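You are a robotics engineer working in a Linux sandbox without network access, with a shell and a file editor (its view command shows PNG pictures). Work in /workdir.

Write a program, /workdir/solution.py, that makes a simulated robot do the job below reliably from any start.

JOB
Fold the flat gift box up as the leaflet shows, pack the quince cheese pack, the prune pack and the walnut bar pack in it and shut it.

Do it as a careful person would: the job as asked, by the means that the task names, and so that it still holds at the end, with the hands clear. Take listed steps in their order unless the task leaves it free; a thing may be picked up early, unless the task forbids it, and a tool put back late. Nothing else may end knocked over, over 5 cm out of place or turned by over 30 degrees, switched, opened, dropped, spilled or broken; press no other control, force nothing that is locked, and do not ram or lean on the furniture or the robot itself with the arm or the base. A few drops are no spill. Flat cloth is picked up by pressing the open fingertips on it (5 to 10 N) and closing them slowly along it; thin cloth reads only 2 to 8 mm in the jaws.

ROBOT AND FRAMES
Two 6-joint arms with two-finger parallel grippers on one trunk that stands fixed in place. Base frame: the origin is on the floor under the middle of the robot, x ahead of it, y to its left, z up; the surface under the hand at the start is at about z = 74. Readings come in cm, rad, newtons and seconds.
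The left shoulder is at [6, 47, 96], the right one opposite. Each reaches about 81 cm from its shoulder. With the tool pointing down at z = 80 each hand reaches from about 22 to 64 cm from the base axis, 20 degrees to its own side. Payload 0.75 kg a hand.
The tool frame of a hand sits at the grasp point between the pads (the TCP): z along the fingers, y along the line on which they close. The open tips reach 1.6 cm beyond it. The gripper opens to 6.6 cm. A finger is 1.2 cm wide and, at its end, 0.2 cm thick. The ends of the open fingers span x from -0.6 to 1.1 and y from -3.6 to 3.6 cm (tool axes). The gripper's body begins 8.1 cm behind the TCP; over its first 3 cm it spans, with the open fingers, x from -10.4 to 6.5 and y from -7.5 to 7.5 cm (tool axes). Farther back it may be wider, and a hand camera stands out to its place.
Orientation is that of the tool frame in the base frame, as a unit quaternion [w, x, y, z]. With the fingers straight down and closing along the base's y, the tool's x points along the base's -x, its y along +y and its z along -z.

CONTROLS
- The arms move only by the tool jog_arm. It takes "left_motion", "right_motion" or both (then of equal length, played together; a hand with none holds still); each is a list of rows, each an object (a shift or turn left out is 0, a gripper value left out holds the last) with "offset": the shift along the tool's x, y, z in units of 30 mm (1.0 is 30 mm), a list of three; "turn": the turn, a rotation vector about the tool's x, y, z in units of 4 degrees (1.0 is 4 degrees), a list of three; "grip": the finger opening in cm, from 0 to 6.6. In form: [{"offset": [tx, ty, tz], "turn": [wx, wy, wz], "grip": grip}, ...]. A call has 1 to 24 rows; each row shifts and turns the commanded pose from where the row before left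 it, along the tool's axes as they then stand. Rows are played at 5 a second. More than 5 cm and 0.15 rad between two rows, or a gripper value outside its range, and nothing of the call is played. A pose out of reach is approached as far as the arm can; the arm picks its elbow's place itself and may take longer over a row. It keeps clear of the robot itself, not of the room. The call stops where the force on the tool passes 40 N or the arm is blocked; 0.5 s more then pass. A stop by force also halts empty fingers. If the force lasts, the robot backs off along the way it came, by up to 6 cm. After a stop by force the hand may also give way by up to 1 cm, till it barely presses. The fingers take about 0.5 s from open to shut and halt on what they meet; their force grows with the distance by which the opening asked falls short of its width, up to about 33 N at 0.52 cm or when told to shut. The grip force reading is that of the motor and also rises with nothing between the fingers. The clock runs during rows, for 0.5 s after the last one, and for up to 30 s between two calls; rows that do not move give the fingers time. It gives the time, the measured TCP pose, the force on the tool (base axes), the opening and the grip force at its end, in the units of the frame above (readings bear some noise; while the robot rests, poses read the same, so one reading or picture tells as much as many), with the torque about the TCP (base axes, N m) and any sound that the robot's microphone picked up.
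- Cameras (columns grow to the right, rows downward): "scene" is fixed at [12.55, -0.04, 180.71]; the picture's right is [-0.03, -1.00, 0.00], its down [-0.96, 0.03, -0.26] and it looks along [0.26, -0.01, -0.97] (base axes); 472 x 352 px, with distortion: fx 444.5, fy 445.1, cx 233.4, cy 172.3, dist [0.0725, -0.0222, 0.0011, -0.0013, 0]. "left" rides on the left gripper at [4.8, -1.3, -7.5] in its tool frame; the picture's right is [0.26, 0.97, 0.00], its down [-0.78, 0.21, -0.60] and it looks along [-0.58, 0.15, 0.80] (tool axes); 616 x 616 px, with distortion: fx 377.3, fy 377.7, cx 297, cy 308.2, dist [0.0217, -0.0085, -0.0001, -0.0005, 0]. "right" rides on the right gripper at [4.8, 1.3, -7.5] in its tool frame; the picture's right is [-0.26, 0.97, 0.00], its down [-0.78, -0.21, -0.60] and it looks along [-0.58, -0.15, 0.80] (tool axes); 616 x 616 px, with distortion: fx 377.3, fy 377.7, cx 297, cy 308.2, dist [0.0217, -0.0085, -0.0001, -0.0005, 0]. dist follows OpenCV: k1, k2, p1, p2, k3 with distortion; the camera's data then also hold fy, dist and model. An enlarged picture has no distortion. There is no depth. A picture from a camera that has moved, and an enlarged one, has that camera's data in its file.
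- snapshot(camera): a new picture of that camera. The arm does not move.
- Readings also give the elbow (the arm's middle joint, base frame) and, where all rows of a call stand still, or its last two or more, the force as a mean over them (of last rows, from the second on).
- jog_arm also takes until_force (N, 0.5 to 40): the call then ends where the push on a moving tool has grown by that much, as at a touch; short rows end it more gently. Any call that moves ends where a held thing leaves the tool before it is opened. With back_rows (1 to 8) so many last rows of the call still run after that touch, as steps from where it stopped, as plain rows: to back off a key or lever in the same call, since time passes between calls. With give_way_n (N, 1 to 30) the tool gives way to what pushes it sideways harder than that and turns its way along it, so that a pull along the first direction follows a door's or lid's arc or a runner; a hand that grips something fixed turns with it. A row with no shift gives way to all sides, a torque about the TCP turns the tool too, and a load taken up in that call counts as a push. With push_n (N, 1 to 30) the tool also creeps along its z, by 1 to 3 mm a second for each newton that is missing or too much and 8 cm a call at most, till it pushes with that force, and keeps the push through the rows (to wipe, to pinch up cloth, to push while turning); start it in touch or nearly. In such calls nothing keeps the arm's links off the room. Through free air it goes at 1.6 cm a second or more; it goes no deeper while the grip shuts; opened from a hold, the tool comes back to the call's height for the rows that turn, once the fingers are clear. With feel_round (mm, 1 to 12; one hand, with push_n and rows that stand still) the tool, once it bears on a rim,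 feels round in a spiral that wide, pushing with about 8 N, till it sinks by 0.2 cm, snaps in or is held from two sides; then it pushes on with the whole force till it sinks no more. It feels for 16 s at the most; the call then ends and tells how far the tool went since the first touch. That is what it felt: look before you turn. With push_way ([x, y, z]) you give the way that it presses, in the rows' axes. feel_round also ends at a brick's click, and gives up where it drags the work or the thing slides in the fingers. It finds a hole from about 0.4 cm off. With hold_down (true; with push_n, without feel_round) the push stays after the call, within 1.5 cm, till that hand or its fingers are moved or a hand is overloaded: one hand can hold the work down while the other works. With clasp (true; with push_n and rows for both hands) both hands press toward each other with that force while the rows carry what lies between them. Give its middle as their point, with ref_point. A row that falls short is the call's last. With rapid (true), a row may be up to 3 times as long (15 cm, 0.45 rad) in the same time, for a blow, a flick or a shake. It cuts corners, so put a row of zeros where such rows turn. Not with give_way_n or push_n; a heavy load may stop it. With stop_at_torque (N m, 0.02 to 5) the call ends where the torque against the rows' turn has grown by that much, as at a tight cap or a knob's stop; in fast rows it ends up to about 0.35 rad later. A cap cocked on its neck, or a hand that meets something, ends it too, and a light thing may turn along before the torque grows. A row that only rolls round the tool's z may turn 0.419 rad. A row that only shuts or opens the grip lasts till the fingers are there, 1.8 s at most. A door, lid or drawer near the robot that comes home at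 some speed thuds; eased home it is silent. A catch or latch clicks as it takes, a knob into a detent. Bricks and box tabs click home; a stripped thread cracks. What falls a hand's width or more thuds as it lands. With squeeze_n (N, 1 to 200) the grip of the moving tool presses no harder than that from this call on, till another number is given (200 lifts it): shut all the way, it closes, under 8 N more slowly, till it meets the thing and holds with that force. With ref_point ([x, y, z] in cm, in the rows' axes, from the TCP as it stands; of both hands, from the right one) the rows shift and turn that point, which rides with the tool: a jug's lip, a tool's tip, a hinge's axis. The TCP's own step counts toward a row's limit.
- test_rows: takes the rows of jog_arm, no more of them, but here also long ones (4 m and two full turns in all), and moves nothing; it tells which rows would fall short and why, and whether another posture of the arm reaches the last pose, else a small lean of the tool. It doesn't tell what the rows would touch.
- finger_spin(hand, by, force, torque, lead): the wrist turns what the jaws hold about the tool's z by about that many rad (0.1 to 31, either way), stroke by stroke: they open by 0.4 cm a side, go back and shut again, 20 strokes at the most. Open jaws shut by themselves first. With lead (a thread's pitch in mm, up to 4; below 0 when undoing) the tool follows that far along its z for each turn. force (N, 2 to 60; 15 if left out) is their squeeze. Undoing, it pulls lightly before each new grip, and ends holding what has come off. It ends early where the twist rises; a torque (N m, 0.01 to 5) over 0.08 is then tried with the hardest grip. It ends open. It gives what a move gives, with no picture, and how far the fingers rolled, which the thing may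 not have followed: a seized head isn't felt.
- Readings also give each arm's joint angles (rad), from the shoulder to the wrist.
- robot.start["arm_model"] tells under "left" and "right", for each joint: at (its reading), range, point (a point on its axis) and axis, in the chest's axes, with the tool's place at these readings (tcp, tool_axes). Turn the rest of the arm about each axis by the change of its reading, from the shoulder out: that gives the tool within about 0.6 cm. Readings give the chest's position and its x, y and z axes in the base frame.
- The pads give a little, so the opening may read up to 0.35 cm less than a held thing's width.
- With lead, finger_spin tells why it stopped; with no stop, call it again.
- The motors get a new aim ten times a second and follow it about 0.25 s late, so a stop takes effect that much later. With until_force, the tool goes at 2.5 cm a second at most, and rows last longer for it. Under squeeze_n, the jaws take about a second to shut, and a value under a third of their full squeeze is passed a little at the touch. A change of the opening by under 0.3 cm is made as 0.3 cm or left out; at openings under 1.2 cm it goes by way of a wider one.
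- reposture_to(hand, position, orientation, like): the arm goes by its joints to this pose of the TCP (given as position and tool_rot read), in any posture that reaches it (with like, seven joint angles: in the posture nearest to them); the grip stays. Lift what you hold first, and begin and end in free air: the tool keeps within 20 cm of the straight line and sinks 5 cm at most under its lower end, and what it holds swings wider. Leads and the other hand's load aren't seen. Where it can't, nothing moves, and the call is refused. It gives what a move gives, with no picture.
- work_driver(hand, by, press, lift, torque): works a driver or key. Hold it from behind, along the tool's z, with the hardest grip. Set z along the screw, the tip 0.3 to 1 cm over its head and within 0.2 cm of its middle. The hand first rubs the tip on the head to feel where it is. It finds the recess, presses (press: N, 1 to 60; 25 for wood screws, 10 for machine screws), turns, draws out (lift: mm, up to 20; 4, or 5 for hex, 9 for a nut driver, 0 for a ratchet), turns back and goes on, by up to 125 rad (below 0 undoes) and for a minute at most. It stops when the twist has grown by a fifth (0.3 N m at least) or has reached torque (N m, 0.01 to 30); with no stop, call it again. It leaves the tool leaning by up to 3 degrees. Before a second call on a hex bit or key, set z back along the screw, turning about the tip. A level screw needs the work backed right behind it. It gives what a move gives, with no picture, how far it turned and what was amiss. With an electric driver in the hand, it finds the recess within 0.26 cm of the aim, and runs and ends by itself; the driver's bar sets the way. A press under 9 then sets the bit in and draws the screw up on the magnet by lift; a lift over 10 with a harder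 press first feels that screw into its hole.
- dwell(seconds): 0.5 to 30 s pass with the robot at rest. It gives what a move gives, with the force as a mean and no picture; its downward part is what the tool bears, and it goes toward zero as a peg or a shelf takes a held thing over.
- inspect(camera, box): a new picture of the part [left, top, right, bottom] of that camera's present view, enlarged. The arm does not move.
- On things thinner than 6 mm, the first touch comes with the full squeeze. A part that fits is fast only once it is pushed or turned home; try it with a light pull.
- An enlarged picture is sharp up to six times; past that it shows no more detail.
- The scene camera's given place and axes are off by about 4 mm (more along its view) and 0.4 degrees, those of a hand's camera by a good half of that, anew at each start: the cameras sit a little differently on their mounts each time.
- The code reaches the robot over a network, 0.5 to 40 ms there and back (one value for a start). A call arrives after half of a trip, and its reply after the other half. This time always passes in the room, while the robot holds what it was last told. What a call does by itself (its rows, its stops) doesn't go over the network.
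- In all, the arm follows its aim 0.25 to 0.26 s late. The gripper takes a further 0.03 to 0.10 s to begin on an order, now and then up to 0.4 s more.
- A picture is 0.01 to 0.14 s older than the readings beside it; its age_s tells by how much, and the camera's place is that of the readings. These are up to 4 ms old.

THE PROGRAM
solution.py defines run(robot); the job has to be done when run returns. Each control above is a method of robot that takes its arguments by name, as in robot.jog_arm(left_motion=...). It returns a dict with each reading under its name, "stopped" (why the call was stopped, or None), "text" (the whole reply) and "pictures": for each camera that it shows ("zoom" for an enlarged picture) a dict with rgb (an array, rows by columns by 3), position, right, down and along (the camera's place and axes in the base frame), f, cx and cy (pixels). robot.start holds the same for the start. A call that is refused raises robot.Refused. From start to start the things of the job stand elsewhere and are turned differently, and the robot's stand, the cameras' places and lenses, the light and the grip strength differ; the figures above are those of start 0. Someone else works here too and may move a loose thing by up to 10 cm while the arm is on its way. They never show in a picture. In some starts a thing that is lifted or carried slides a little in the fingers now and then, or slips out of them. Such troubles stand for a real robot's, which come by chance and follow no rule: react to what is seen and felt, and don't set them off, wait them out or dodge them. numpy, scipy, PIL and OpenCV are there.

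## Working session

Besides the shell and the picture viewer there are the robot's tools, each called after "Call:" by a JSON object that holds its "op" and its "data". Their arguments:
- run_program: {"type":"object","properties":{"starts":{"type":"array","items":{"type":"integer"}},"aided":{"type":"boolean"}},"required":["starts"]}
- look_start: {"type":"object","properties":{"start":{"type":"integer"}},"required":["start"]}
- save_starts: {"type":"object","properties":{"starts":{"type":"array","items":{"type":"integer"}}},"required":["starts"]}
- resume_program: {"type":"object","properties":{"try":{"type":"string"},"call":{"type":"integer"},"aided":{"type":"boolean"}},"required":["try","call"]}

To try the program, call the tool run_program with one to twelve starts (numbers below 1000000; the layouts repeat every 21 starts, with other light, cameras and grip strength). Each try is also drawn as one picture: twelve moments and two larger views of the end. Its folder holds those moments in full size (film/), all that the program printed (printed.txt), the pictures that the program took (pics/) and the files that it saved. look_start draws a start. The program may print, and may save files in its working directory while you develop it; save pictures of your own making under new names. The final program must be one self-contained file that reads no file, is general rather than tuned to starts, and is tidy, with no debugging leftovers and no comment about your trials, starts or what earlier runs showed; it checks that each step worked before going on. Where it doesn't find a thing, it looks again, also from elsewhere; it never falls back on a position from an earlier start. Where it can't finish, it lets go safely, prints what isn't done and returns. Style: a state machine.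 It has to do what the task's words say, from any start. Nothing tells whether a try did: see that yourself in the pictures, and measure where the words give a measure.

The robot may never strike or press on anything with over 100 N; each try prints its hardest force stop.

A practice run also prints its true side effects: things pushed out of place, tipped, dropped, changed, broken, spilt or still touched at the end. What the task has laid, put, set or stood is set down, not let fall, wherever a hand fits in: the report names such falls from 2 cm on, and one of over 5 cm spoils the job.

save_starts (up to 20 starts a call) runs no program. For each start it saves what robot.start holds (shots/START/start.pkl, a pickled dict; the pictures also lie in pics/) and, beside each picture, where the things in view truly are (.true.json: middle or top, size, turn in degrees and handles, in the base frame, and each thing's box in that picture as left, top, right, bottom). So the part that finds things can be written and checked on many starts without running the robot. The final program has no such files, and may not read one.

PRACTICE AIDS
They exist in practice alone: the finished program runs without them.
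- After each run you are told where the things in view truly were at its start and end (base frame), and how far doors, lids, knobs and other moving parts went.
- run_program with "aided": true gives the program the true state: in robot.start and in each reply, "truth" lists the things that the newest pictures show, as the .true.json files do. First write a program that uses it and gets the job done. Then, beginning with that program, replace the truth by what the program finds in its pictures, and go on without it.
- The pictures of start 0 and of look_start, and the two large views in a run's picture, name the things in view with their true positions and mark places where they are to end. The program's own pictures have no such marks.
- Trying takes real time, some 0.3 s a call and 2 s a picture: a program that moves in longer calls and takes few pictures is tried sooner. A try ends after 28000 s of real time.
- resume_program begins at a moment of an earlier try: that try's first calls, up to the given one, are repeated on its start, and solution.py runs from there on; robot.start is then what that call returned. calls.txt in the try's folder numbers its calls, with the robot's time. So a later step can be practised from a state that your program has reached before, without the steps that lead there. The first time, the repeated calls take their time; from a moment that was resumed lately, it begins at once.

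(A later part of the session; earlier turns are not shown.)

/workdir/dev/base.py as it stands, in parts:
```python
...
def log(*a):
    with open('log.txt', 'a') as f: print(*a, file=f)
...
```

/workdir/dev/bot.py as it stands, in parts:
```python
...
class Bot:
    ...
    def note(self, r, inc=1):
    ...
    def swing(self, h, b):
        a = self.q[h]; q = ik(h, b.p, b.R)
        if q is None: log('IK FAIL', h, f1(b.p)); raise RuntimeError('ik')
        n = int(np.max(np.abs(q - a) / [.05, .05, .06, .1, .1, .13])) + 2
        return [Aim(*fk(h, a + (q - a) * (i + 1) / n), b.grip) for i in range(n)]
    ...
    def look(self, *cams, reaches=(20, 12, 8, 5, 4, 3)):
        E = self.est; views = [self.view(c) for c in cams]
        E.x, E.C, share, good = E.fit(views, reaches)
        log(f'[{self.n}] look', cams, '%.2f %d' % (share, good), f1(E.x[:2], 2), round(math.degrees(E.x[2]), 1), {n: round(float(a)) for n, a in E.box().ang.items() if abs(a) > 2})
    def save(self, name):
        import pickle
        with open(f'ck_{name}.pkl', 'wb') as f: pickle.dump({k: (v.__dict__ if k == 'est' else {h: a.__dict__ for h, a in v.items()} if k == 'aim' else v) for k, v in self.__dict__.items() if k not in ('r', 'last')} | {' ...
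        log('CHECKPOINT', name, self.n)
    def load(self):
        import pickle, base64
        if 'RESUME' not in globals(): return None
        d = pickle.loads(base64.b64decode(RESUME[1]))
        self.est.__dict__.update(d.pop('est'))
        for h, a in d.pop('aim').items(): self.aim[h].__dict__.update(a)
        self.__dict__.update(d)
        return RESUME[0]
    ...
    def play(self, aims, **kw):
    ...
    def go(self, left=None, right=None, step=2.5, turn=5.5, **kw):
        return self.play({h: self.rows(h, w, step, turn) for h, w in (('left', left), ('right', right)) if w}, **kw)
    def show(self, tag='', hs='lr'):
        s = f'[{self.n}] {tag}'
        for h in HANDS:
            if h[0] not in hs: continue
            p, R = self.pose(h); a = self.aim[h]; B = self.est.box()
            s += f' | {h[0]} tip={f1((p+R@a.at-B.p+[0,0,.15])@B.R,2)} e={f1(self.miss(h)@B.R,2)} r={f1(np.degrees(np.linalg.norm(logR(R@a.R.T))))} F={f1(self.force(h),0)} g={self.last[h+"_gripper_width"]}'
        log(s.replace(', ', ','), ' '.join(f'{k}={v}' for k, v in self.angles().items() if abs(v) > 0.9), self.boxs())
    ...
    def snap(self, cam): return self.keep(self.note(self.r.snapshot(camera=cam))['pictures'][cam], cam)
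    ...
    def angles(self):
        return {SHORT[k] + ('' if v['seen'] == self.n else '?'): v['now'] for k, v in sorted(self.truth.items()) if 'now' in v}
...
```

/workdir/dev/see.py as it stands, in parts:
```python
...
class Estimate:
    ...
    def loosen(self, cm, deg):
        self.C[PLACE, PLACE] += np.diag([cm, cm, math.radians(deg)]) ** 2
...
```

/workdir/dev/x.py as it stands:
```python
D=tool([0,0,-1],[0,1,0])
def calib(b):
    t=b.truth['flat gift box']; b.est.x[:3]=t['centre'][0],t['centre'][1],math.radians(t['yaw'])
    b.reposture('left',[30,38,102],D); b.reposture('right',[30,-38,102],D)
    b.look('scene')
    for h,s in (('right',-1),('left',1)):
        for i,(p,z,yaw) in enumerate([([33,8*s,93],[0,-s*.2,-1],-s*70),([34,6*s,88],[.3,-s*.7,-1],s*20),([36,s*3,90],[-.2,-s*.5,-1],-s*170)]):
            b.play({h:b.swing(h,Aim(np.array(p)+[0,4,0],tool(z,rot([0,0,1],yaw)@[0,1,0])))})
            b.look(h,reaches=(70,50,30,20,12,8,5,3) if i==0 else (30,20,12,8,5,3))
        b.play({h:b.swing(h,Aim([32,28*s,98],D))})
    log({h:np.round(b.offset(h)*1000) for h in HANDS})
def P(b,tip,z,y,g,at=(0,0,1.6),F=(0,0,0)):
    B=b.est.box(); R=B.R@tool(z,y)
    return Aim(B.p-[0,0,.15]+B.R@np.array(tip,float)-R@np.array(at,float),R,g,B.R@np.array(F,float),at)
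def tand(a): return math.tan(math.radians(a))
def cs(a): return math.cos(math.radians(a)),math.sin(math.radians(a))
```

View /workdir/start0/pics/000_scene.png

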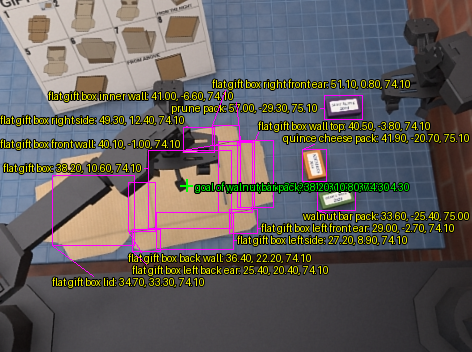

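```bash
cd /workdir; ls runs; ls runs/010*; cat runs/010*/log.txt; ls pics shots/0 shots/0/* start0 start0/pics
```

```text
003_start11
004_start5
005_start5
006_start5
007_start5
008_start5
009_start0
009_start18
009_start5
010_start5
calls.txt
ck_cal.pkl
ck_edge.pkl
film
film.png
log.txt
pic10.pkl
pic13.pkl
pic15.pkl
pic18.pkl
pic3.pkl
pic34.pkl
pic38.pkl
pic46.pkl
pic48.pkl
pic5.pkl
pic7.pkl
pics
printed.txt
solution.py
trace.pkl
[3] look ('scene',) 0.87 349 [33.01, 3.98] -7.9 {}
[5] look ('right',) 0.63 194 [33.73, 4.02] -7.9 {}
[7] look ('right',) 0.72 113 [33.83, 3.99] -7.8 {}
[10] look ('right',) 0.64 96 [33.85, 4.09] -8.0 {}
[13] look ('left',) 0.77 167 [33.6, 4.35] -7.9 {}
[15] look ('left',) 0.74 113 [33.53, 4.42] -7.9 {}
[18] look ('left',) 0.82 124 [33.55, 4.44] -8.0 {}
{'left': array([  7.,   3.,  -0.,  14., -14.,  36.]), 'right': array([ 20.,   3.,   4., -89.,  18., -45.])}
CHECKPOINT cal 20
[21] a | r tip=[-0.02,-4.01,11.96] e=[-0.02,-0.01,-0.04] r=0.4 F=[-5.0,-9.0,1.0] g=4.0  box [33.8, 5.1, 74.1] -8.0 0
[22] b | r tip=[-0.03,-4.11,1.56] e=[-0.03,-0.11,-0.04] r=0.3 F=[-4.0,-5.0,5.0] g=4.0  box [33.8, 5.1, 74.1] -8.0 0
[25] b | r tip=[-0.05,-4.11,1.38] e=[-0.05,-0.11,-0.22] r=0.4 F=[3.0,4.0,-3.0] g=4.0  box [33.8, 5.1, 74.1] -8.0 0
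[26] press | r tip=[-0.17,-4.1,0.49] e=[-0.17,-0.1,-0.11] r=0.6 F=[-2.0,-2.0,7.0] g=4.0  box [33.8, 5.3, 74.1] -8.0 0
[27] press | r tip=[-0.16,-4.07,0.42] e=[-0.16,-0.07,-0.18] r=0.5 F=[1.0,0.0,13.0] g=4.0  box [33.8, 5.3, 74.1] -8.0 0
[28] press | r tip=[-0.14,-4.08,0.34] e=[-0.14,-0.08,-0.26] r=0.6 F=[2.0,2.0,20.0] g=3.96  box [33.8, 5.3, 74.1] -8.0 0
[30] c | l tip=[14.56,2.82,1.81] e=[0.06,-0.18,0.31] r=0.3 F=[2.0,0.0,3.0] g=6.59  box [33.8, 5.3, 74.1] -8.0 0
[33] c | l tip=[14.7,3.04,1.34] e=[0.2,0.04,-0.16] r=0.5 F=[5.0,-5.0,-1.0] g=6.59  box [33.8, 5.3, 74.1] -8.0 0
[34] look ('left',) 0.81 98 [33.51, 4.51] -8.0 {}
[35] down | l tip=[14.62,3.22,0.18] e=[0.12,0.22,-0.02] r=0.7 F=[-5.0,4.0,8.0] g=6.51  box [33.8, 5.3, 74.1] -8.0 0
[36] in | l tip=[13.64,3.18,0.2] e=[-0.06,0.18,0.0] r=0.5 F=[12.0,-5.0,4.0] g=6.59  box [33.8, 5.3, 74.1] -8.0 0
[37] in | l tip=[13.46,3.27,0.22] e=[-0.24,0.27,0.02] r=0.9 F=[12.0,-3.0,-2.0] g=6.59  box [33.6, 5.3, 74.1] -8.0 0
CHECKPOINT edge 38
[39] up3 | l tip=[13.22,3.25,0.24] e=[-0.49,0.25,-0.22] r=1.6 F=[10.0,-3.0,-5.0] g=6.59  box [33.4, 5.4, 74.1] -7.0 0
[40] up6 | l tip=[12.6,2.92,0.5] e=[-1.1,-0.08,-0.23] r=2.3 F=[17.0,-8.0,-5.0] g=6.59  box [33.4, 5.4, 74.1] -7.0 0
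[41] up10 | l tip=[11.19,1.72,0.51] e=[-2.45,-1.28,-0.57] r=3.9 F=[12.0,-9.0,-4.0] g=6.59  box [33.4, 5.4, 74.1] -7.0 0
[42] up15 | l tip=[11.0,1.83,0.5] e=[-2.54,-1.17,-1.01] r=4.2 F=[15.0,-12.0,-5.0] g=6.59  box [33.4, 5.4, 74.1] -7.0 0
[43] up20 | l tip=[10.73,2.0,0.58] e=[-2.68,-1.0,-1.35] r=4.4 F=[15.0,-12.0,-6.0] g=6.59  box [33.4, 5.4, 74.1] -7.0 0
[44] up30 | l tip=[10.46,2.21,1.19] e=[-2.58,-0.79,-1.54] r=4.5 F=[14.0,-11.0,-6.0] g=6.59  box [33.4, 5.4, 74.1] -7.0 0
[45] up45 | l tip=[9.81,2.46,1.95] e=[-2.43,-0.54,-1.84] r=4.4 F=[14.0,-10.0,-5.0] g=6.59  box [33.4, 5.4, 74.1] -7.0 0
[47] rel | l tip=[16.26,3.5,3.03] e=[0.26,0.5,0.03] r=0.5 F=[-15.0,12.0,2.0] g=6.59  box [33.4, 5.4, 74.1] -7.0 0
[48]  | l tip=[16.26,3.5,3.03] e=[0.26,0.5,0.03] r=0.5 F=[-15.0,12.0,2.0] g=6.59  box [33.4, 5.4, 74.1] -7.0 0
shots/0/start.pkl

pics:

shots/0:
pics
start.pkl

shots/0/pics:
000_left.json
000_left.png
000_left.true.json
000_right.json
000_right.png
000_right.true.json
000_scene.json
000_scene.png
000_scene.true.json

start0:
pics

start0/pics:
000_left.json
000_left.png
000_right.json
000_right.png
000_scene.json
000_scene.png
```

```bash
cd /workdir; dev/v r10 w616 34 38 46; ls runs/010_start5/film; ls runs/003_start11 runs/003_start11/pics; cat shots/0/pics/000_scene.true.json | head -c 3000
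```

```text
/workdir/runs/010_start5 [34, 38, 46]
00_0s.png
01_3s.png
02_12s.png
03_18s.png
04_24s.png
05_32s.png
06_44s.png
07_49s.png
08_59s.png
09_64s.png
10_70s.png
11_71s.png
runs/003_start11:
calls.txt
film
film.png
pics
printed.txt
solution.py

runs/003_start11/pics:
000_left.json
000_left.png
000_right.json
000_right.png
000_scene.json
000_scene.png
001_zoom.json
001_zoom.png
002_zoom.json
002_zoom.png
003_zoom.json
003_zoom.png
004_zoom.json
004_zoom.png
005_zoom.json
005_zoom.png
{"time_s": 0.0, "things": [{"name": "flat gift box", "centre": [38.2, 10.6, 74.1], "size": [17.3, 18.3, 0.3], "yaw": 9.0, "tilt": 0, "foot_top_z": [74.0, 74.3], "box": [148, 150, 231, 228]}, {"name": "quince cheese pack", "centre": [41.9, -20.7, 75.1], "size": [7.0, 4.5, 2.2], "yaw": -172.0, "tilt": 0, "foot_top_z": [74.0, 76.2], "box": [302, 149, 326, 181]}, {"name": "flat gift box inside", "top": [38.2, 10.8, 74.3], "size": [14.6, 14.6], "yaw": 9.0}, {"name": "prune pack", "centre": [57.0, -29.3, 75.1], "size": [8.5, 4.8, 2.2], "yaw": -85.0, "tilt": 0, "foot_top_z": [74.0, 76.2], "box": [324, 95, 362, 119]}, {"name": "walnut bar pack", "centre": [33.6, -25.4, 75.0], "size": [8.0, 4.0, 2.0], "yaw": -78.0, "tilt": 0, "foot_top_z": [74.0, 76.0], "box": [317, 185, 355, 210]}, {"name": "flat gift box left side", "centre": [27.2, 8.9, 74.1], "moves": "turns", "axis": [-0.16, 0.99, 0.0], "pivot": [29.7, 9.3, 74.1], "now": 0.0, "shut_open": [90.0, 0.0], "box": [156, 212, 233, 249]}, {"name": "flat gift box front wall", "centre": [40.1, -1.0, 74.1], "moves": "turns", "axis": [-0.99, -0.16, 0.0], "pivot": [39.7, 1.6, 74.1], "now": -0.0, "shut_open": [90.0, 0.0], "box": [218, 141, 252, 212]}, {"name": "flat gift box back wall", "centre": [36.4, 22.2, 74.1], "moves": "turns", "axis": [0.99, 0.16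, 0.0], "pivot": [36.8, 19.7, 74.1], "now": -0.0, "shut_open": [90.0, 0.0], "box": [128, 182, 155, 231]}, {"name": "flat gift box left front ear", "centre": [29.0, -2.7, 74.1], "handles": [[30.4, -4.8, 74.1]], "moves": "turns", "axis": [-0.99, -0.16, 0.0], "pivot": [28.5, 0.1, 74.1], "now": -0.0, "shut_open": [90.0, 0.0], "box": [229, 209, 257, 233]}, {"name": "flat gift box left back ear", "centre": [25.4, 20.4, 74.1], "handles": [[26.0, 22.7, 74.1]], "moves": "turns", "axis": [0.99, 0.16, 0.0], "pivot": [25.7, 17.6, 74.1], "now": 0.0, "shut_open": [90.0, 0.0], "box": [132, 229, 160, 251]}, {"name": "flat gift box wall top", "centre": [40.5, -3.8, 74.1], "moves": "turns", "axis": [-0.99, -0.16, 0.0], "pivot": [40.5, -3.5, 74.1], "now": -0.0, "shut_open": [90.0, 0.0], "box": [237, 142, 254, 207]}, {"name": "flat gift box right side", "centre": [49.3, 12.4, 74.1], "moves": "turns", "axis": [0.16, -0.99, 0.0], "pivot": [46.8, 12.0, 74.1], "now": 0.0, "shut_open": [90.0, 0.0], "box": [183, 127, 214, 152]}, {"name": "flat gift box inner wall", "centre": [41.0, -6.6, 74.1], "handles": [[41.2, -8.3, 74.1]], "moves": "turns", "axis": [-0.99, -0.16, 0.0], "pivot": [40.6, -4.1, 74.1], "now": 0.0, "shut_open": [90.0, 0.0], "box": [240, 140, 273, 207]}, {"name": "flat gift box right front ear", "centre": [51.1, 0.8, 74.1], "handles": [[51.1, -1.6, 74.1]], "moves": "turns", "axis": [-0.99, -0.16, 0.0], "pivot": [50.8, 3.7, 74.1], "now": -0.0, "shut_open": [90.0, 0.0], "box": [212, 125, 239, 145]}, {"name": "flat gift box right back ear", "centre": [47.5, 23.9, 74.1], "handles": [[46.7, 26.0, 74.1]], "moves": "turns", "axis": [0.99, 0.16, 0.0], "pivot": [48.0, 21.1, 74.1], "now"
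```

View /tmp/a.png

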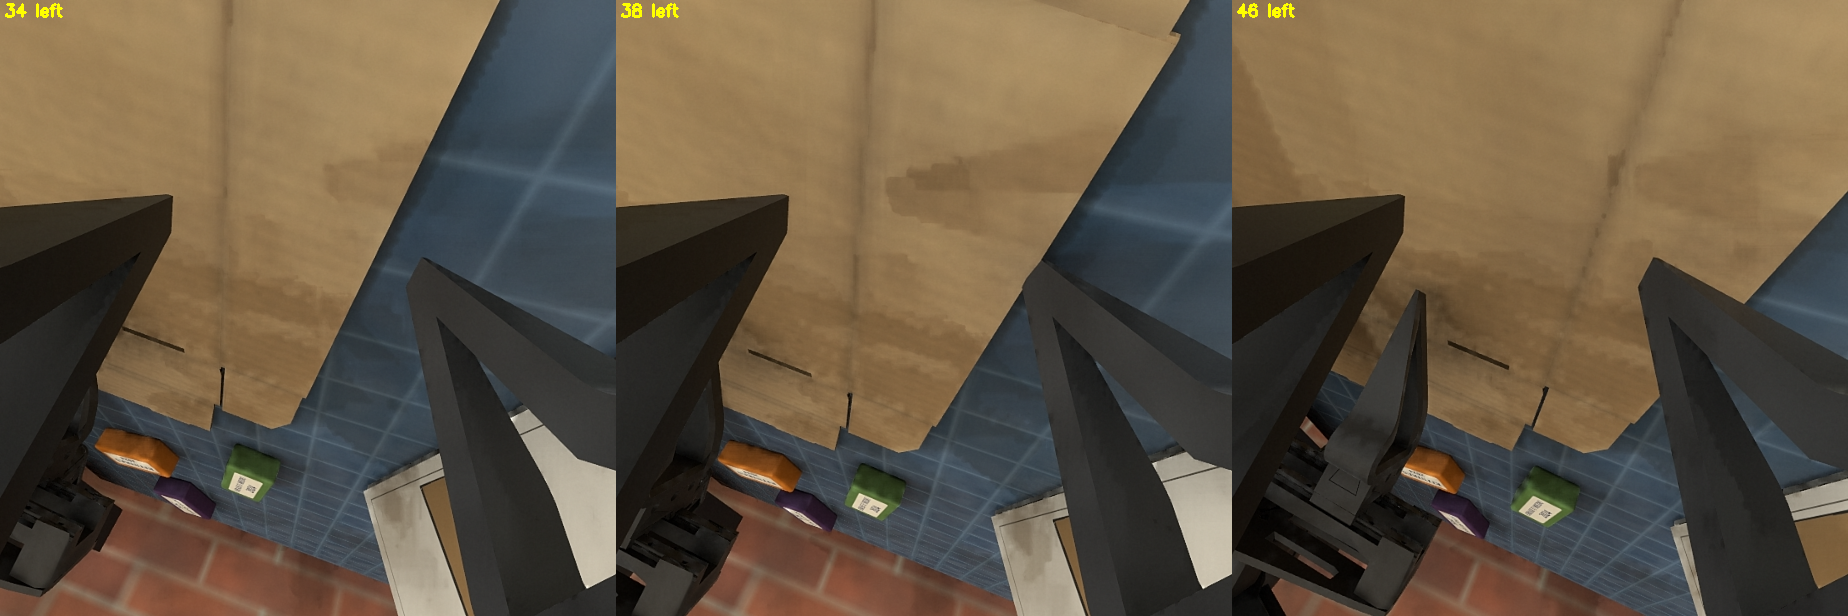

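```bash
cd /workdir; python3 -c "
import json,math,numpy as np
d=json.load(open('shots/5/pics/000_scene.true.json'))
c=np.array(d['things'][0]['centre']); y=math.radians(d['things'][0]['yaw'])
R=np.array([[math.cos(y),-math.sin(y),0],[math.sin(y),math.cos(y),0],[0,0,1]])
for t in d['things']:
    print(t['name'], [np.round((np.array(h)-c)@R,1).tolist() for h in t.get('handles',[])], {k:v for k,v in t.items() if k not in ('name','centre','box','handles','axis','pivot','now','moves')})
print({k:v for k,v in d.items() if k!='things'})
"; python3 -c "
import cv2,numpy as np
ims=[cv2.imread('/workdir/runs/003_start11/pics/00%d_zoom.png'%i) for i in range(1,6)]
print([i.shape for i in ims])
cv2.imwrite('/tmp/a.png',ims[0])
"
```

```text
flat gift box [] {'size': [17.3, 18.3, 0.3], 'yaw': -8.0, 'tilt': 0, 'foot_top_z': [74.0, 74.3]}
quince cheese pack [] {'size': [7.0, 4.5, 2.2], 'yaw': -164.0, 'tilt': 0, 'foot_top_z': [74.0, 76.2]}
flat gift box inside [] {'top': [33.8, 5.3, 74.3], 'size': [14.6, 14.6], 'yaw': -8.0}
prune pack [] {'size': [8.5, 4.8, 2.2], 'yaw': -73.0, 'tilt': 0, 'foot_top_z': [74.0, 76.2]}
walnut bar pack [] {'size': [8.0, 4.0, 2.0], 'yaw': 80.0, 'tilt': 0, 'foot_top_z': [74.0, 76.0]}
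flat gift box front wall [] {'shut_open': [90.0, 0.0]}
flat gift box wall top [] {'shut_open': [90.0, 0.0]}
flat gift box left front ear [[-10.3, -14.0, 0.0]] {'shut_open': [90.0, 0.0]}
flat gift box left side [] {'shut_open': [90.0, 0.0]}
flat gift box inner wall [[-0.0, -19.1, 0.0]] {'shut_open': [90.0, 0.0]}
flat gift box right front ear [[10.7, -13.9, 0.0]] {'shut_open': [90.0, 0.0]}
flat gift box right side [] {'shut_open': [90.0, 0.0]}
flat gift box back wall [] {'shut_open': [90.0, 0.0]}
flat gift box left back ear [[-10.2, 13.9, 0.0]] {'shut_open': [90.0, 0.0]}
flat gift box right back ear [[10.8, 13.9, 0.0]] {'shut_open': [90.0, 0.0]}
flat gift box lid [] {'shut_open': [90.0, 0.0]}
{'time_s': 0.0}
[(351, 472, 3), (351, 472, 3), (351, 472, 3), (351, 472, 3), (351, 472, 3)]
```

View /tmp/a.png

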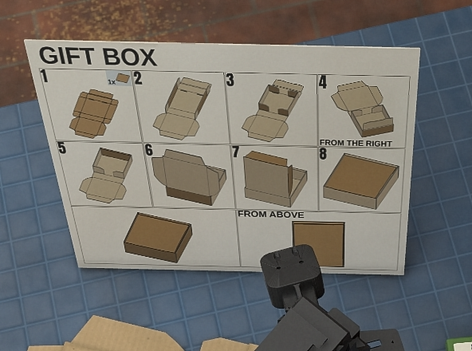

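```bash
cd /workdir/dev; cat > e1.py <<'EOF'
def run(robot):
    b = Bot(robot)
    if not b.load(): calib(b); b.save('cal')
    H=lambda z,F=0:P(b,[6,2,z],[0,-.5,-1],[1,0,0],3.0,F=(0,0,-F))
    b.play({'left':b.swing('left',H(10))})
    b.go(left=[H(1.5),H(.5,3),H(.4,22)]); b.show('hold','l')
    def R(Y,Z,t,F=(0,0,0),X=10.7):
        c,s=cs(t); return P(b,[X,Y,Z],[0,s,-c],[0,c,s],6.6,(0,-3.3,1.6),F)
    b.play({'right':b.swing('right',R(-16,9,45))})
    for t,Fz,N in ((45,4,10),(60,4,10),(60,12,16),(30,12,16)):
        log('--',t,Fz,N)
        b.go(right=[R(-15.6,1.5,t)]); b.est.loosen(.3,1); b.look('right')
        b.go(right=[R(-15.3,.15,t,(0,0,-Fz))]); b.show('dn','r')
        b.go(right=[R(-14.7,.15,t,(0,N*.6,-Fz))]); b.show('in','r')
        b.go(right=[R(-14.7,.15,t,(0,N,-Fz))]); b.show('in','r')
        b.go(right=[R(-14.5,.15,t,(0,N+4,-Fz))]); b.show('in','r')
        b.snap('right')
        b.go(right=[R(-14.5,.15,t,(0,N*.6,0))]); b.show('ease','r')
        b.go(right=[R(-14.3,1.5,t,(0,N*.6,0))]); b.show('up','r')
        b.go(right=[R(-17,2,t)]); b.show('out','r')
EOF
./mk x.py e1.py 10 cal
```

```text
resume 010_start5 call 20
```

Call:
{"op": "resume_program", "data": {"try": "010_start5", "call": 20, "aided": true}}

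```text
start 5: the program ran to its end; ended at 83 s after 43 calls; force stops 1, the hardest at 46 N; side effects: sweet box is still touched; picture: runs/011_start5/film.png
truly, at the start (base frame, cm): flat gift box middle [33.8, 5.1, 74.1], turned -8.0 degrees; quince cheese pack middle [29.9, -26.1, 75.1], turned -164.0 degrees; flat gift box inside top [33.8, 5.3, 74.3], turned -8.0 degrees; prune pack middle [32.3, -41.4, 75.1], turned -73.0 degrees; walnut bar pack middle [42.2, -21.0, 75.0], turned 80.0 degrees; flat gift box front wall middle [32.1, -6.5, 74.1], turned to -0.0 degrees (shut 90.0, open 0.0); flat gift box wall top middle [31.7, -9.3, 74.1], turned to -0.0 degrees (shut 90.0, open 0.0); flat gift box left front ear middle [21.0, -4.9, 74.1], turned to -0.0 degrees (shut 90.0, open 0.0); flat gift box left side middle [22.6, 6.7, 74.1], turned to 0.0 degrees (shut 90.0, open 0.0); flat gift box inner wall middle [31.3, -12.1, 74.1], turned to 0.0 degrees (shut 90.0, open 0.0); flat gift box right front ear middle [43.2, -8.1, 74.1], turned to -0.0 degrees (shut 90.0, open 0.0); flat gift box right side middle [44.9, 3.6, 74.1], turned to 0.0 degrees (shut 90.0, open 0.0); flat gift box back wall middle [35.4, 16.8, 74.1], turned to -0.0 degrees (shut 90.0, open 0.0); flat gift box left back ear middle [24.3, 18.3, 74.1], turned to 0.0 degrees (shut 90.0, open 0.0); flat gift box right back ear middle [46.5, 15.1, 74.1], turned to 0.0 degrees (shut 90.0, open 0.0); flat gift box lid middle [37.0, 27.9, 74.1], turned to 0.0 degrees (shut 90.0, open 0.0)
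truly, at the end (base frame, cm): flat gift box middle [33.5, 8.6, 74.1], turned -7.0 degrees; quince cheese pack middle [29.9, -26.1, 75.1], turned -164.0 degrees; flat gift box inside top [33.5, 8.7, 74.3], turned -7.0 degrees; prune pack middle [32.3, -41.4, 75.1], turned -73.0 degrees; walnut bar pack middle [41.7, -11.3, 75.0], turned 83.0 degrees; flat gift box right side middle [44.7, 7.3, 74.2], turned to 0.1 degrees (shut 90.0, open 0.0); flat gift box right front ear middle [43.3, -4.4, 74.2], turned to 0.1 degrees (shut 90.0, open 0.0); flat gift box front wall middle [32.2, -3.1, 74.2], turned to 0.1 degrees (shut 90.0, open 0.0); flat gift box inner wall middle [31.5, -8.8, 74.2], turned to -0.0 degrees (shut 90.0, open 0.0); flat gift box wall top middle [31.9, -5.9, 74.2], turned to -0.0 degrees (shut 90.0, open 0.0); flat gift box right back ear middle [46.0, 18.9, 74.2], turned to 0.1 degrees (shut 90.0, open 0.0); flat gift box back wall middle [34.8, 20.2, 74.1], turned to 0.0 degrees (shut 90.0, open 0.0); flat gift box left side middle [22.4, 9.8, 74.2], turned to 0.0 degrees (shut 90.0, open 0.0); flat gift box left front ear middle [21.0, -1.8, 74.2], turned to 0.0 degrees (shut 90.0, open 0.0); flat gift box left back ear middle [23.7, 21.4, 74.2], turned to 0.1 degrees (shut 90.0, open 0.0); flat gift box right lid wing middle [46.3, 30.5, 74.2], turned to 0.0 degrees (shut 90.0, open 0.0)
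truly, parts that move: flat gift box front wall turns from 90 (shut) to 0 (open) degrees: -0 at the start, -0 to 0.2 on the way, 0.1 at the end; flat gift box wall top turns from 90 (shut) to 0 (open) degrees: -0 at the start, -0 to -0 on the way, -0 at the end; flat gift box left front ear turns from 90 (shut) to 0 (open) degrees: -0 at the start, -0 to -0 on the way, 0 at the end; flat gift box left side turns from 90 (shut) to 0 (open) degrees: 0 at the start, 0 to 0 on the way, 0 at the end; flat gift box inner wall turns from 90 (shut) to 0 (open) degrees: 0 at the start, 0 to 0 on the way, -0 at the end; flat gift box right front ear turns from 90 (shut) to 0 (open) degrees: -0 at the start, -0 to 0.2 on the way, 0.1 at the end; flat gift box right side turns from 90 (shut) to 0 (open) degrees: 0 at the start, 0 to 0.1 on the way, 0.1 at the end; flat gift box back wall turns from 90 (shut) to 0 (open) degrees: -0 at the start, -0 to 0.1 on the way, 0 at the end
```

```bash
cd /workdir/dev; ./l
```

```text
[22] hold | l tip=[5.78,1.98,0.5] e=[-0.22,-0.02,0.1] r=0.8 F=[1.0,-0.0,37.0] g=3.0  box [33.8, 5.1, 74.1] -8.0 0
-- 45 4 10
[25] look ('right',) 0.28 38 [33.62, 4.57] -8.0 {}
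[26] dn | r tip=[10.57,-15.81,0.03] e=[-0.13,-0.51,-0.12] r=0.7 F=[-10.0,-14.0,21.0] g=6.59  box [33.8, 5.1, 74.1] -8.0 0
STOP 27 stopped in row 1 (left hand): the force on the tool passed its limit at 46 N (the readings are from after the stop); the commanded pose is now the measured one
[27] in | r tip=[10.81,-12.64,2.41] e=[0.0,0.0,0.0] r=0.0 F=[8.0,6.0,-4.0] g=6.55  box [33.8, 5.1, 74.1] -8.0 0
[28] in | r tip=[9.36,-13.01,1.02] e=[-1.34,1.69,0.87] r=2.1 F=[0.0,-0.0,-6.0] g=6.59  box [33.8, 5.1, 74.1] -8.0 0
[29] in | r tip=[8.88,-12.03,1.54] e=[-1.82,2.47,1.39] r=3.6 F=[-2.0,-2.0,-3.0] g=6.59  box [33.8, 5.1, 74.1] -8.0 0
[31] ease | r tip=[9.9,-12.7,1.44] e=[-0.8,1.8,1.29] r=2.5 F=[4.0,4.0,-5.0] g=6.59  box [33.8, 5.1, 74.1] -8.0 0
[32] up | r tip=[10.1,-12.55,3.42] e=[-0.6,1.75,1.92] r=3.0 F=[3.0,2.0,-6.0] g=6.59  box [33.8, 5.1, 74.1] -8.0 0
[33] out | r tip=[11.18,-16.99,3.02] e=[0.48,0.01,1.02] r=1.2 F=[7.0,5.0,-7.0] g=6.59  box [33.8, 5.1, 74.1] -8.0 0
-- 60 4 10
[35] look ('right',) 0.24 34 [33.77, 4.61] -8.2 {}
[36] dn | r tip=[11.16,-15.37,1.38] e=[0.46,-0.07,1.23] r=1.4 F=[-6.0,-4.0,16.0] g=6.44  box [33.8, 5.1, 74.1] -8.0 0
[37] in | r tip=[11.03,-14.09,1.54] e=[0.33,0.61,1.39] r=1.9 F=[-5.0,-5.0,10.0] g=6.51  box [33.8, 5.1, 74.1] -8.0 0
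[38] in | r tip=[10.06,-13.25,1.6] e=[-0.64,1.45,1.45] r=2.3 F=[-5.0,-4.0,6.0] g=6.59  box [33.8, 5.1, 74.1] -8.0 0
[39] in | r tip=[9.15,-12.08,1.91] e=[-1.55,2.42,1.76] r=3.8 F=[-6.0,-4.0,5.0] g=6.59  box [33.8, 5.1, 74.1] -8.0 0
[41] ease | r tip=[10.11,-12.83,1.81] e=[-0.59,1.67,1.66] r=2.8 F=[-1.0,1.0,1.0] g=6.59  box [33.8, 5.1, 74.1] -8.0 0
[42] up | r tip=[10.22,-12.94,3.37] e=[-0.48,1.36,1.87] r=2.8 F=[6.0,3.0,-7.0] g=6.59  box [33.8, 5.1, 74.1] -8.0 0
[43] out | r tip=[11.1,-17.12,2.91] e=[0.4,-0.12,0.91] r=1.3 F=[6.0,4.0,-7.0] g=6.59  box [33.8, 5.1, 74.1] -8.0 0
-- 60 12 16
[45] look ('right',) 0.26 36 [33.74, 4.6] -8.2 {}
[46] dn | r tip=[11.1,-15.45,1.55] e=[0.4,-0.15,1.4] r=1.2 F=[-11.0,-10.0,34.0] g=6.25  box [33.8, 5.1, 74.1] -8.0 0
[47] in | r tip=[11.28,-14.17,1.68] e=[0.58,0.53,1.53] r=1.7 F=[-5.0,-9.0,23.0] g=6.4  box [33.8, 5.1, 74.1] -8.0 0
[48] in | r tip=[10.26,-12.87,1.76] e=[-0.44,1.83,1.61] r=2.6 F=[-2.0,-6.0,14.0] g=6.47  box [33.8, 5.1, 74.1] -8.0 0
[49] in | r tip=[9.78,-12.39,1.82] e=[-0.92,2.11,1.67] r=3.0 F=[-2.0,-8.0,12.0] g=6.51  box [33.8, 5.2, 74.1] -8.0 0
[51] ease | r tip=[9.76,-12.13,2.11] e=[-0.94,2.37,1.96] r=3.6 F=[2.0,1.0,1.0] g=6.59  box [33.8, 5.3, 74.1] -8.0 0
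[52] up | r tip=[9.7,-12.12,3.9] e=[-1.0,2.18,2.4] r=4.2 F=[7.0,4.0,-7.0] g=6.59  box [33.8, 5.3, 74.1] -8.0 0
[53] out | r tip=[11.13,-17.09,2.91] e=[0.43,-0.09,0.91] r=1.5 F=[7.0,5.0,-8.0] g=6.59  box [33.8, 5.3, 74.1] -8.0 0
-- 30 12 16
[55] look ('right',) 0.24 19 [33.57, 4.58] -8.0 {}
[56] dn | r tip=[11.19,-15.46,1.81] e=[0.49,-0.16,1.66] r=1.4 F=[-8.0,-10.0,32.0] g=6.47  box [33.9, 5.6, 74.1] -7.0 0
[57] in | r tip=[11.3,-13.9,1.88] e=[0.6,0.8,1.73] r=2.5 F=[-5.0,-12.0,20.0] g=6.51  box [33.9, 6.9, 74.1] -6.0 0
[58] in | r tip=[10.91,-12.97,1.9] e=[0.21,1.73,1.75] r=3.0 F=[-1.0,-10.0,16.0] g=6.59  box [33.7, 7.9, 74.1] -6.0 0
[59] in | r tip=[10.22,-11.89,1.98] e=[-0.48,2.61,1.83] r=3.7 F=[-2.0,-9.0,11.0] g=6.59  box [33.5, 8.6, 74.1] -6.0 0
[61] ease | r tip=[10.04,-11.85,1.97] e=[-0.66,2.65,1.82] r=3.3 F=[2.0,3.0,-2.0] g=6.59  box [33.5, 8.6, 74.1] -7.0 0
[62] up | r tip=[10.14,-11.93,3.62] e=[-0.56,2.37,2.12] r=3.3 F=[0.0,-1.0,-5.0] g=6.59  box [33.5, 8.6, 74.1] -7.0 0
[63] out | r tip=[11.23,-16.98,2.89] e=[0.53,0.02,0.89] r=1.5 F=[8.0,6.0,-4.0] g=6.59  box [33.5, 8.6, 74.1] -7.0 0
```

```bash
cd /workdir/dev; cat > e1.py <<'EOF'
def run(robot):
    b = Bot(robot)
    if not b.load(): calib(b); b.save('cal')
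    H=lambda z,F=0:P(b,[0,0,z],[0,.6,-1],[1,0,0],3.0,F=(0,0,-F))
    b.play({'right':b.swing('right',H(10))})
    b.go(right=[H(1.5),H(.5,3),H(.4,17)]); b.show('hold','r')
    def R(Y,Z,t,F=(0,0,0),X=0):
        c,s=cs(t); return P(b,[X,Y,Z],[0,-s,-c],[0,c,-s],6.6,(0,3.3,1.6),F)
    b.play({'left':b.swing('left',R(36.5,9,45))})
    for t,Fz,N in ((45,2,8),(60,2,8),(60,8,12),(30,8,12),(10,2,8)):
        log('--',t,Fz,N)
        b.go(left=[R(36.6,1.5,t)]); b.est.loosen(.3,1); b.look('left')
        b.go(left=[R(36.2,.15,t,(0,0,-Fz))]); b.show('dn','l')
        b.go(left=[R(35.5,.15,t,(0,-N*.6,-Fz))]); b.show('in','l')
        b.go(left=[R(35.5,.15,t,(0,-N,-Fz))]); b.show('in','l')
        b.snap('left')
        b.go(left=[R(35.5,.15,t,(0,-N*.7,1))]); b.show('ease','l')
        b.go(left=[R(35.2,1.5,t,(0,-N*.6,2))]); b.show('up','l')
        b.go(left=[R(38,2,t)])
EOF
./mk x.py e1.py 10 cal
```

```text
resume 010_start5 call 20
```

Call:
{"op": "resume_program", "data": {"try": "010_start5", "call": 20, "aided": true}}

```text
start 5: the program ran to its end; ended at 86 s after 48 calls; force stops 0; side effects: sweet box is still touched; picture: runs/012_start5/film.png
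truly, at the start (base frame, cm): flat gift box middle [33.8, 5.1, 74.1], turned -8.0 degrees; quince cheese pack middle [29.9, -26.1, 75.1], turned -164.0 degrees; flat gift box inside top [33.8, 5.3, 74.3], turned -8.0 degrees; prune pack middle [32.3, -41.4, 75.1], turned -73.0 degrees; walnut bar pack middle [42.2, -21.0, 75.0], turned 80.0 degrees; flat gift box front wall middle [32.1, -6.5, 74.1], turned to -0.0 degrees (shut 90.0, open 0.0); flat gift box wall top middle [31.7, -9.3, 74.1], turned to -0.0 degrees (shut 90.0, open 0.0); flat gift box left front ear middle [21.0, -4.9, 74.1], turned to -0.0 degrees (shut 90.0, open 0.0); flat gift box left side middle [22.6, 6.7, 74.1], turned to 0.0 degrees (shut 90.0, open 0.0); flat gift box inner wall middle [31.3, -12.1, 74.1], turned to 0.0 degrees (shut 90.0, open 0.0); flat gift box right front ear middle [43.2, -8.1, 74.1], turned to -0.0 degrees (shut 90.0, open 0.0); flat gift box right side middle [44.9, 3.6, 74.1], turned to 0.0 degrees (shut 90.0, open 0.0); flat gift box back wall middle [35.4, 16.8, 74.1], turned to -0.0 degrees (shut 90.0, open 0.0); flat gift box left back ear middle [24.3, 18.3, 74.1], turned to 0.0 degrees (shut 90.0, open 0.0); flat gift box right back ear middle [46.5, 15.1, 74.1], turned to 0.0 degrees (shut 90.0, open 0.0); flat gift box lid middle [37.0, 27.9, 74.1], turned to 0.0 degrees (shut 90.0, open 0.0)
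truly, at the end (base frame, cm): flat gift box middle [33.8, 5.0, 74.1], turned -8.0 degrees; quince cheese pack middle [29.9, -26.1, 75.1], turned -164.0 degrees; flat gift box inside top [33.8, 5.2, 74.3], turned -8.0 degrees; prune pack middle [32.3, -41.4, 75.1], turned -73.0 degrees; walnut bar pack middle [42.2, -21.0, 75.0], turned 80.0 degrees; flat gift box lid flap middle [38.5, 38.3, 74.2], turned to 0.5 degrees (shut 90.0, open 0.0); flat gift box front wall middle [32.1, -6.6, 74.1], turned to 0.0 degrees (shut 90.0, open 0.0); flat gift box left side middle [22.6, 6.6, 74.2], turned to 0.1 degrees (shut 90.0, open 0.0); flat gift box right side middle [44.9, 3.4, 74.1], turned to 0.1 degrees (shut 90.0, open 0.0); flat gift box back wall middle [35.4, 16.6, 74.1], turned to 0.1 degrees (shut 90.0, open 0.0); flat gift box lid middle [37.0, 27.7, 74.2], turned to -0.1 degrees (shut 90.0, open 0.0); flat gift box wall top middle [31.7, -9.5, 74.2], turned to -0.0 degrees (shut 90.0, open 0.0); flat gift box left front ear middle [21.0, -5.0, 74.2], turned to -0.0 degrees (shut 90.0, open 0.0); flat gift box right front ear middle [43.2, -8.2, 74.2], turned to -0.0 degrees (shut 90.0, open 0.0); flat gift box left lid wing middle [26.9, 29.5, 74.2], turned to 0.0 degrees (shut 90.0, open 0.0); flat gift box inner wall middle [31.3, -12.3, 74.2], turned to -0.0 degrees (shut 90.0, open 0.0)
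truly, parts that move: flat gift box front wall turns from 90 (shut) to 0 (open) degrees: -0 at the start, -0 to -0 on the way, 0 at the end; flat gift box wall top turns from 90 (shut) to 0 (open) degrees: -0 at the start, -0 to -0 on the way, -0 at the end; flat gift box left front ear turns from 90 (shut) to 0 (open) degrees: -0 at the start, -0 to -0 on the way, -0 at the end; flat gift box left side turns from 90 (shut) to 0 (open) degrees: 0 at the start, 0 to 0.1 on the way, 0.1 at the end; flat gift box inner wall turns from 90 (shut) to 0 (open) degrees: 0 at the start, 0 to 0 on the way, -0 at the end; flat gift box right front ear turns from 90 (shut) to 0 (open) degrees: -0 at the start, -0 to -0 on the way, -0 at the end; flat gift box right side turns from 90 (shut) to 0 (open) degrees: 0 at the start, 0 to 0.1 on the way, 0.1 at the end; flat gift box back wall turns from 90 (shut) to 0 (open) degrees: -0 at the start, -0 to 1.4 on the way, 0.1 at the end
```

```bash
cd /workdir/dev; ./l
```

```text
[22] hold | r tip=[-0.14,-0.09,0.18] e=[-0.14,-0.09,-0.22] r=0.5 F=[2.0,1.0,24.0] g=3.0  box [33.8, 5.2, 74.1] -8.0 0
-- 45 2 8
[25] look ('left',) 0.35 48 [33.56, 4.41] -8.3 {}
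[26] dn | l tip=[-0.2,36.3,-0.0] e=[-0.2,0.1,-0.15] r=0.3 F=[-6.0,1.0,6.0] g=6.59  box [33.8, 5.2, 74.1] -8.0 0
[27] in | l tip=[-0.07,36.26,0.01] e=[-0.07,0.76,-0.14] r=0.7 F=[6.0,14.0,1.0] g=6.59  box [33.8, 5.2, 74.1] -8.0 0
[28] in | l tip=[-0.09,36.23,0.01] e=[-0.09,0.73,-0.14] r=1.1 F=[4.0,16.0,-1.0] g=6.59  box [33.8, 5.1, 74.1] -8.0 0
[30] ease | l tip=[-0.09,36.22,0.02] e=[-0.09,0.72,-0.13] r=1.2 F=[4.0,14.0,-4.0] g=6.59  box [33.8, 5.1, 74.1] -8.0 0
[31] up | l tip=[0.05,36.14,1.8] e=[0.05,0.94,0.3] r=2.0 F=[5.0,14.0,-6.0] g=6.59 lid=3.7 flap=1.3 box [33.8, 5.1, 74.1] -8.0 0
-- 60 2 8
[34] look ('left',) 0.80 158 [33.73, 5.03] -8.4 {}
[35] dn | l tip=[-0.17,36.12,0.05] e=[-0.17,-0.08,-0.1] r=0.1 F=[-8.0,-3.0,9.0] g=6.51 flap=1.3 box [33.8, 5.1, 74.1] -8.0 0
[36] in | l tip=[-0.14,35.59,0.09] e=[-0.14,0.09,-0.06] r=0.9 F=[7.0,10.0,-2.0] g=6.59  box [33.8, 5.1, 74.1] -8.0 0
[37] in | l tip=[-0.14,35.58,0.11] e=[-0.14,0.08,-0.04] r=0.6 F=[4.0,11.0,1.0] g=6.59  box [33.8, 5.1, 74.1] -8.0 0
[39] ease | l tip=[-0.15,35.56,0.21] e=[-0.15,0.06,0.06] r=0.9 F=[-0.0,10.0,-2.0] g=6.59  box [33.8, 5.1, 74.1] -8.0 0
[40] up | l tip=[-0.26,33.74,1.96] e=[-0.26,-1.46,0.46] r=2.3 F=[6.0,1.0,-7.0] g=6.59  box [33.8, 5.1, 74.1] -8.0 0
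-- 60 8 12
[43] look ('left',) 0.75 148 [33.61, 5.03] -8.5 {}
[44] dn | l tip=[-0.33,36.47,-0.04] e=[-0.33,0.27,-0.19] r=0.6 F=[-6.0,4.0,23.0] g=6.33  box [33.8, 5.1, 74.1] -8.0 0
[45] in | l tip=[-0.23,36.31,0.05] e=[-0.23,0.81,-0.1] r=1.1 F=[2.0,16.0,13.0] g=6.51  box [33.8, 5.1, 74.1] -8.0 0
[46] in | l tip=[-0.31,35.59,0.1] e=[-0.31,0.09,-0.05] r=0.9 F=[2.0,14.0,9.0] g=6.59  box [33.8, 5.1, 74.1] -8.0 0
[48] ease | l tip=[-0.33,35.53,0.42] e=[-0.33,0.03,0.27] r=1.3 F=[-3.0,12.0,0.0] g=6.59  box [33.8, 5.0, 74.1] -8.0 0
[49] up | l tip=[-0.32,33.23,2.16] e=[-0.32,-1.97,0.66] r=3.3 F=[6.0,1.0,-8.0] g=6.59  box [33.8, 5.0, 74.1] -8.0 0
-- 30 8 12
[52] look ('left',) 0.65 58 [33.75, 5.02] -8.2 {}
[53] dn | l tip=[-0.49,36.41,-0.03] e=[-0.49,0.21,-0.18] r=0.8 F=[1.0,4.0,19.0] g=6.51  box [33.8, 5.0, 74.1] -8.0 0
[54] in | l tip=[-0.43,36.07,0.01] e=[-0.43,0.57,-0.14] r=2.0 F=[3.0,15.0,13.0] g=6.59  box [33.7, 5.0, 74.1] -8.0 0
[55] in | l tip=[-0.48,35.47,0.05] e=[-0.48,-0.03,-0.1] r=2.4 F=[5.0,16.0,7.0] g=6.59  box [33.7, 5.0, 74.1] -8.0 0
[57] ease | l tip=[-0.49,35.46,0.08] e=[-0.49,-0.04,-0.07] r=2.5 F=[-1.0,13.0,-4.0] g=6.59  box [33.7, 5.0, 74.1] -8.0 0
[58] up | l tip=[-0.44,35.38,1.72] e=[-0.44,0.18,0.22] r=2.2 F=[7.0,12.0,-5.0] g=6.59 lid=3.6 box [33.8, 5.0, 74.1] -8.0 0
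-- 10 2 8
[61] look ('left',) 0.83 54 [33.77, 4.98] -8.2 {}
[62] dn | l tip=[-0.25,36.17,0.04] e=[-0.25,-0.03,-0.11] r=0.3 F=[2.0,1.0,3.0] g=6.59  box [33.8, 5.0, 74.1] -8.0 0
[63] in | l tip=[-0.4,35.47,-0.05] e=[-0.4,-0.03,-0.2] r=1.1 F=[-3.0,8.0,8.0] g=6.59  box [33.8, 5.0, 74.1] -8.0 0
[64] in | l tip=[-0.4,35.46,-0.04] e=[-0.4,-0.04,-0.19] r=1.6 F=[-2.0,13.0,5.0] g=6.59  box [33.8, 5.0, 74.1] -8.0 0
[66] ease | l tip=[-0.4,35.46,-0.04] e=[-0.4,-0.04,-0.19] r=1.6 F=[-1.0,10.0,3.0] g=6.59  box [33.8, 5.0, 74.1] -8.0 0
[67] up | l tip=[-0.38,35.41,1.53] e=[-0.38,0.21,0.03] r=1.5 F=[-1.0,8.0,-6.0] g=6.59 back=1.4 lid=2.5 box [33.8, 5.0, 74.1] -8.0 0
```

```bash
cd /workdir/dev
cat > e1.py <<'EOF'
def run(robot):
    b = Bot(robot)
    if not b.load(): calib(b); b.save('cal')
    H=lambda z,F=0:P(b,[-1,2,z],[.3,.7,-1],[0,1,0],3.0,F=(0,0,-F))
    b.play({'right':b.swing('right',H(10))})
    b.go(right=[H(1.5),H(.8,3),H(.8,17)]); b.show('hold','r')
    def L(X,Z,t=10,F=(0,0,0)): return P(b,[X,3,Z],[-tand(t),-.15,-1],[1,0,0],6.6,(0,3.3,1.6),F)
    b.play({'left':b.swing('left',L(14.5,12))})
    b.go(left=[L(14.6,1.5)]); b.est.loosen(.3,1); b.look('left')
    def arc(a,N,T=1.0,r=5.07,d=0):
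        c,s=cs(a)
        return L(8.65+r*c+d*s,.1+r*s-d*c,F=(-N*c-T*s,0,-N*s+T*c))
    b.go(left=[L(14.3,.1,F=(0,0,-3))]); b.show('down','l')
    b.go(left=[L(13.7,.1,F=(-8,0,-3))]); b.show('in','l')
    b.go(left=[L(13.7,.1,F=(-13,0,-3))]); b.show('in','l')
    b.snap('left')
    for a in (4,10,20,30,45):
        b.go(left=[arc(a,13)]); b.show('up%d'%a,'l')
    b.snap('left')
    b.go(left=[arc(45,0,0,6.5)]); b.show('rel','l')
    b.save('up')
    if b.angles().get('far',0)>8:
      for top in (60,75,90,105,120,135):
        a=b.angles()['far']
        b.go(left=[arc(a-15,0,0,6),arc(a-15,0,0,4.5)]+[arc(x,0,1,4.5) for x in np.arange(a,top+1,5)]); b.show('push%d'%top,'l')
        b.go(left=[arc(x,0,0,4.5) for x in np.arange(top,top-50,-5)]); b.show('rel','l')
      b.note(robot.dwell(seconds=20)); b.show('wait','l')
    b.snap('left'); b.show('','l')
EOF
./mk x.py e1.py 10 cal
```

```text
resume 010_start5 call 20
```

Call:
{"op": "resume_program", "data": {"try": "010_start5", "call": 20, "aided": true}}

```text
start 5: the program ran to its end; ended at 65 s after 17 calls; force stops 1, the hardest at 40 N; side effects: sweet box is still touched; picture: runs/013_start5/film.png
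truly, at the start (base frame, cm): flat gift box middle [33.8, 5.1, 74.1], turned -8.0 degrees; quince cheese pack middle [29.9, -26.1, 75.1], turned -164.0 degrees; flat gift box inside top [33.8, 5.3, 74.3], turned -8.0 degrees; prune pack middle [32.3, -41.4, 75.1], turned -73.0 degrees; walnut bar pack middle [42.2, -21.0, 75.0], turned 80.0 degrees; flat gift box front wall middle [32.1, -6.5, 74.1], turned to -0.0 degrees (shut 90.0, open 0.0); flat gift box wall top middle [31.7, -9.3, 74.1], turned to -0.0 degrees (shut 90.0, open 0.0); flat gift box left front ear middle [21.0, -4.9, 74.1], turned to -0.0 degrees (shut 90.0, open 0.0); flat gift box left side middle [22.6, 6.7, 74.1], turned to 0.0 degrees (shut 90.0, open 0.0); flat gift box inner wall middle [31.3, -12.1, 74.1], turned to 0.0 degrees (shut 90.0, open 0.0); flat gift box right front ear middle [43.2, -8.1, 74.1], turned to -0.0 degrees (shut 90.0, open 0.0); flat gift box right side middle [44.9, 3.6, 74.1], turned to 0.0 degrees (shut 90.0, open 0.0); flat gift box back wall middle [35.4, 16.8, 74.1], turned to -0.0 degrees (shut 90.0, open 0.0); flat gift box left back ear middle [24.3, 18.3, 74.1], turned to 0.0 degrees (shut 90.0, open 0.0); flat gift box right back ear middle [46.5, 15.1, 74.1], turned to 0.0 degrees (shut 90.0, open 0.0); flat gift box lid middle [37.0, 27.9, 74.1], turned to 0.0 degrees (shut 90.0, open 0.0)
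truly, at the end (base frame, cm): flat gift box middle [30.5, 6.2, 74.2], turned -9.0 degrees; quince cheese pack middle [29.9, -26.1, 75.1], turned -164.0 degrees; flat gift box inside top [30.5, 6.4, 74.3], turned -9.0 degrees; prune pack middle [32.3, -41.4, 75.1], turned -73.0 degrees; walnut bar pack middle [42.2, -21.0, 75.0], turned 80.0 degrees; flat gift box right side middle [41.6, 4.5, 74.2], turned to -0.0 degrees (shut 90.0, open 0.0); flat gift box right back ear middle [43.3, 16.0, 74.2], turned to 0.4 degrees (shut 90.0, open 0.0); flat gift box back wall middle [32.3, 17.8, 74.2], turned to -0.0 degrees (shut 90.0, open 0.0); flat gift box left side middle [19.4, 7.9, 74.2], turned to 0.6 degrees (shut 90.0, open 0.0); flat gift box front wall middle [28.7, -5.4, 74.2], turned to 0.0 degrees (shut 90.0, open 0.0); flat gift box wall top middle [28.2, -8.3, 74.2], turned to -0.0 degrees (shut 90.0, open 0.0); flat gift box right front ear middle [39.8, -7.1, 74.2], turned to 0.0 degrees (shut 90.0, open 0.0); flat gift box left back ear middle [21.2, 19.4, 74.2], turned to 0.6 degrees (shut 90.0, open 0.0); flat gift box left front ear middle [17.6, -3.7, 74.2], turned to 0.2 degrees (shut 90.0, open 0.0); flat gift box inner wall middle [27.8, -11.1, 74.2], turned to -0.0 degrees (shut 90.0, open 0.0); box leaflet middle [65.2, 1.7, 87.3], turned -102.0 degrees
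truly, parts that move: flat gift box front wall turns from 90 (shut) to 0 (open) degrees: -0 at the start, -0 to 0.1 on the way, 0 at the end; flat gift box wall top turns from 90 (shut) to 0 (open) degrees: -0 at the start, -0 to -0 on the way, -0 at the end; flat gift box left front ear turns from 90 (shut) to 0 (open) degrees: -0 at the start, -0 to 0.2 on the way, 0.2 at the end; flat gift box left side turns from 90 (shut) to 0 (open) degrees: 0 at the start, 0 to 0.6 on the way, 0.6 at the end; flat gift box inner wall turns from 90 (shut) to 0 (open) degrees: 0 at the start, 0 to 0 on the way, -0 at the end; flat gift box right front ear turns from 90 (shut) to 0 (open) degrees: -0 at the start, -0 to -0 on the way, 0 at the end; flat gift box right side turns from 90 (shut) to 0 (open) degrees: 0 at the start, 0 to 0.2 on the way, -0 at the end; flat gift box back wall turns from 90 (shut) to 0 (open) degrees: -0 at the start, -0 to 0.2 on the way, -0 at the end
```

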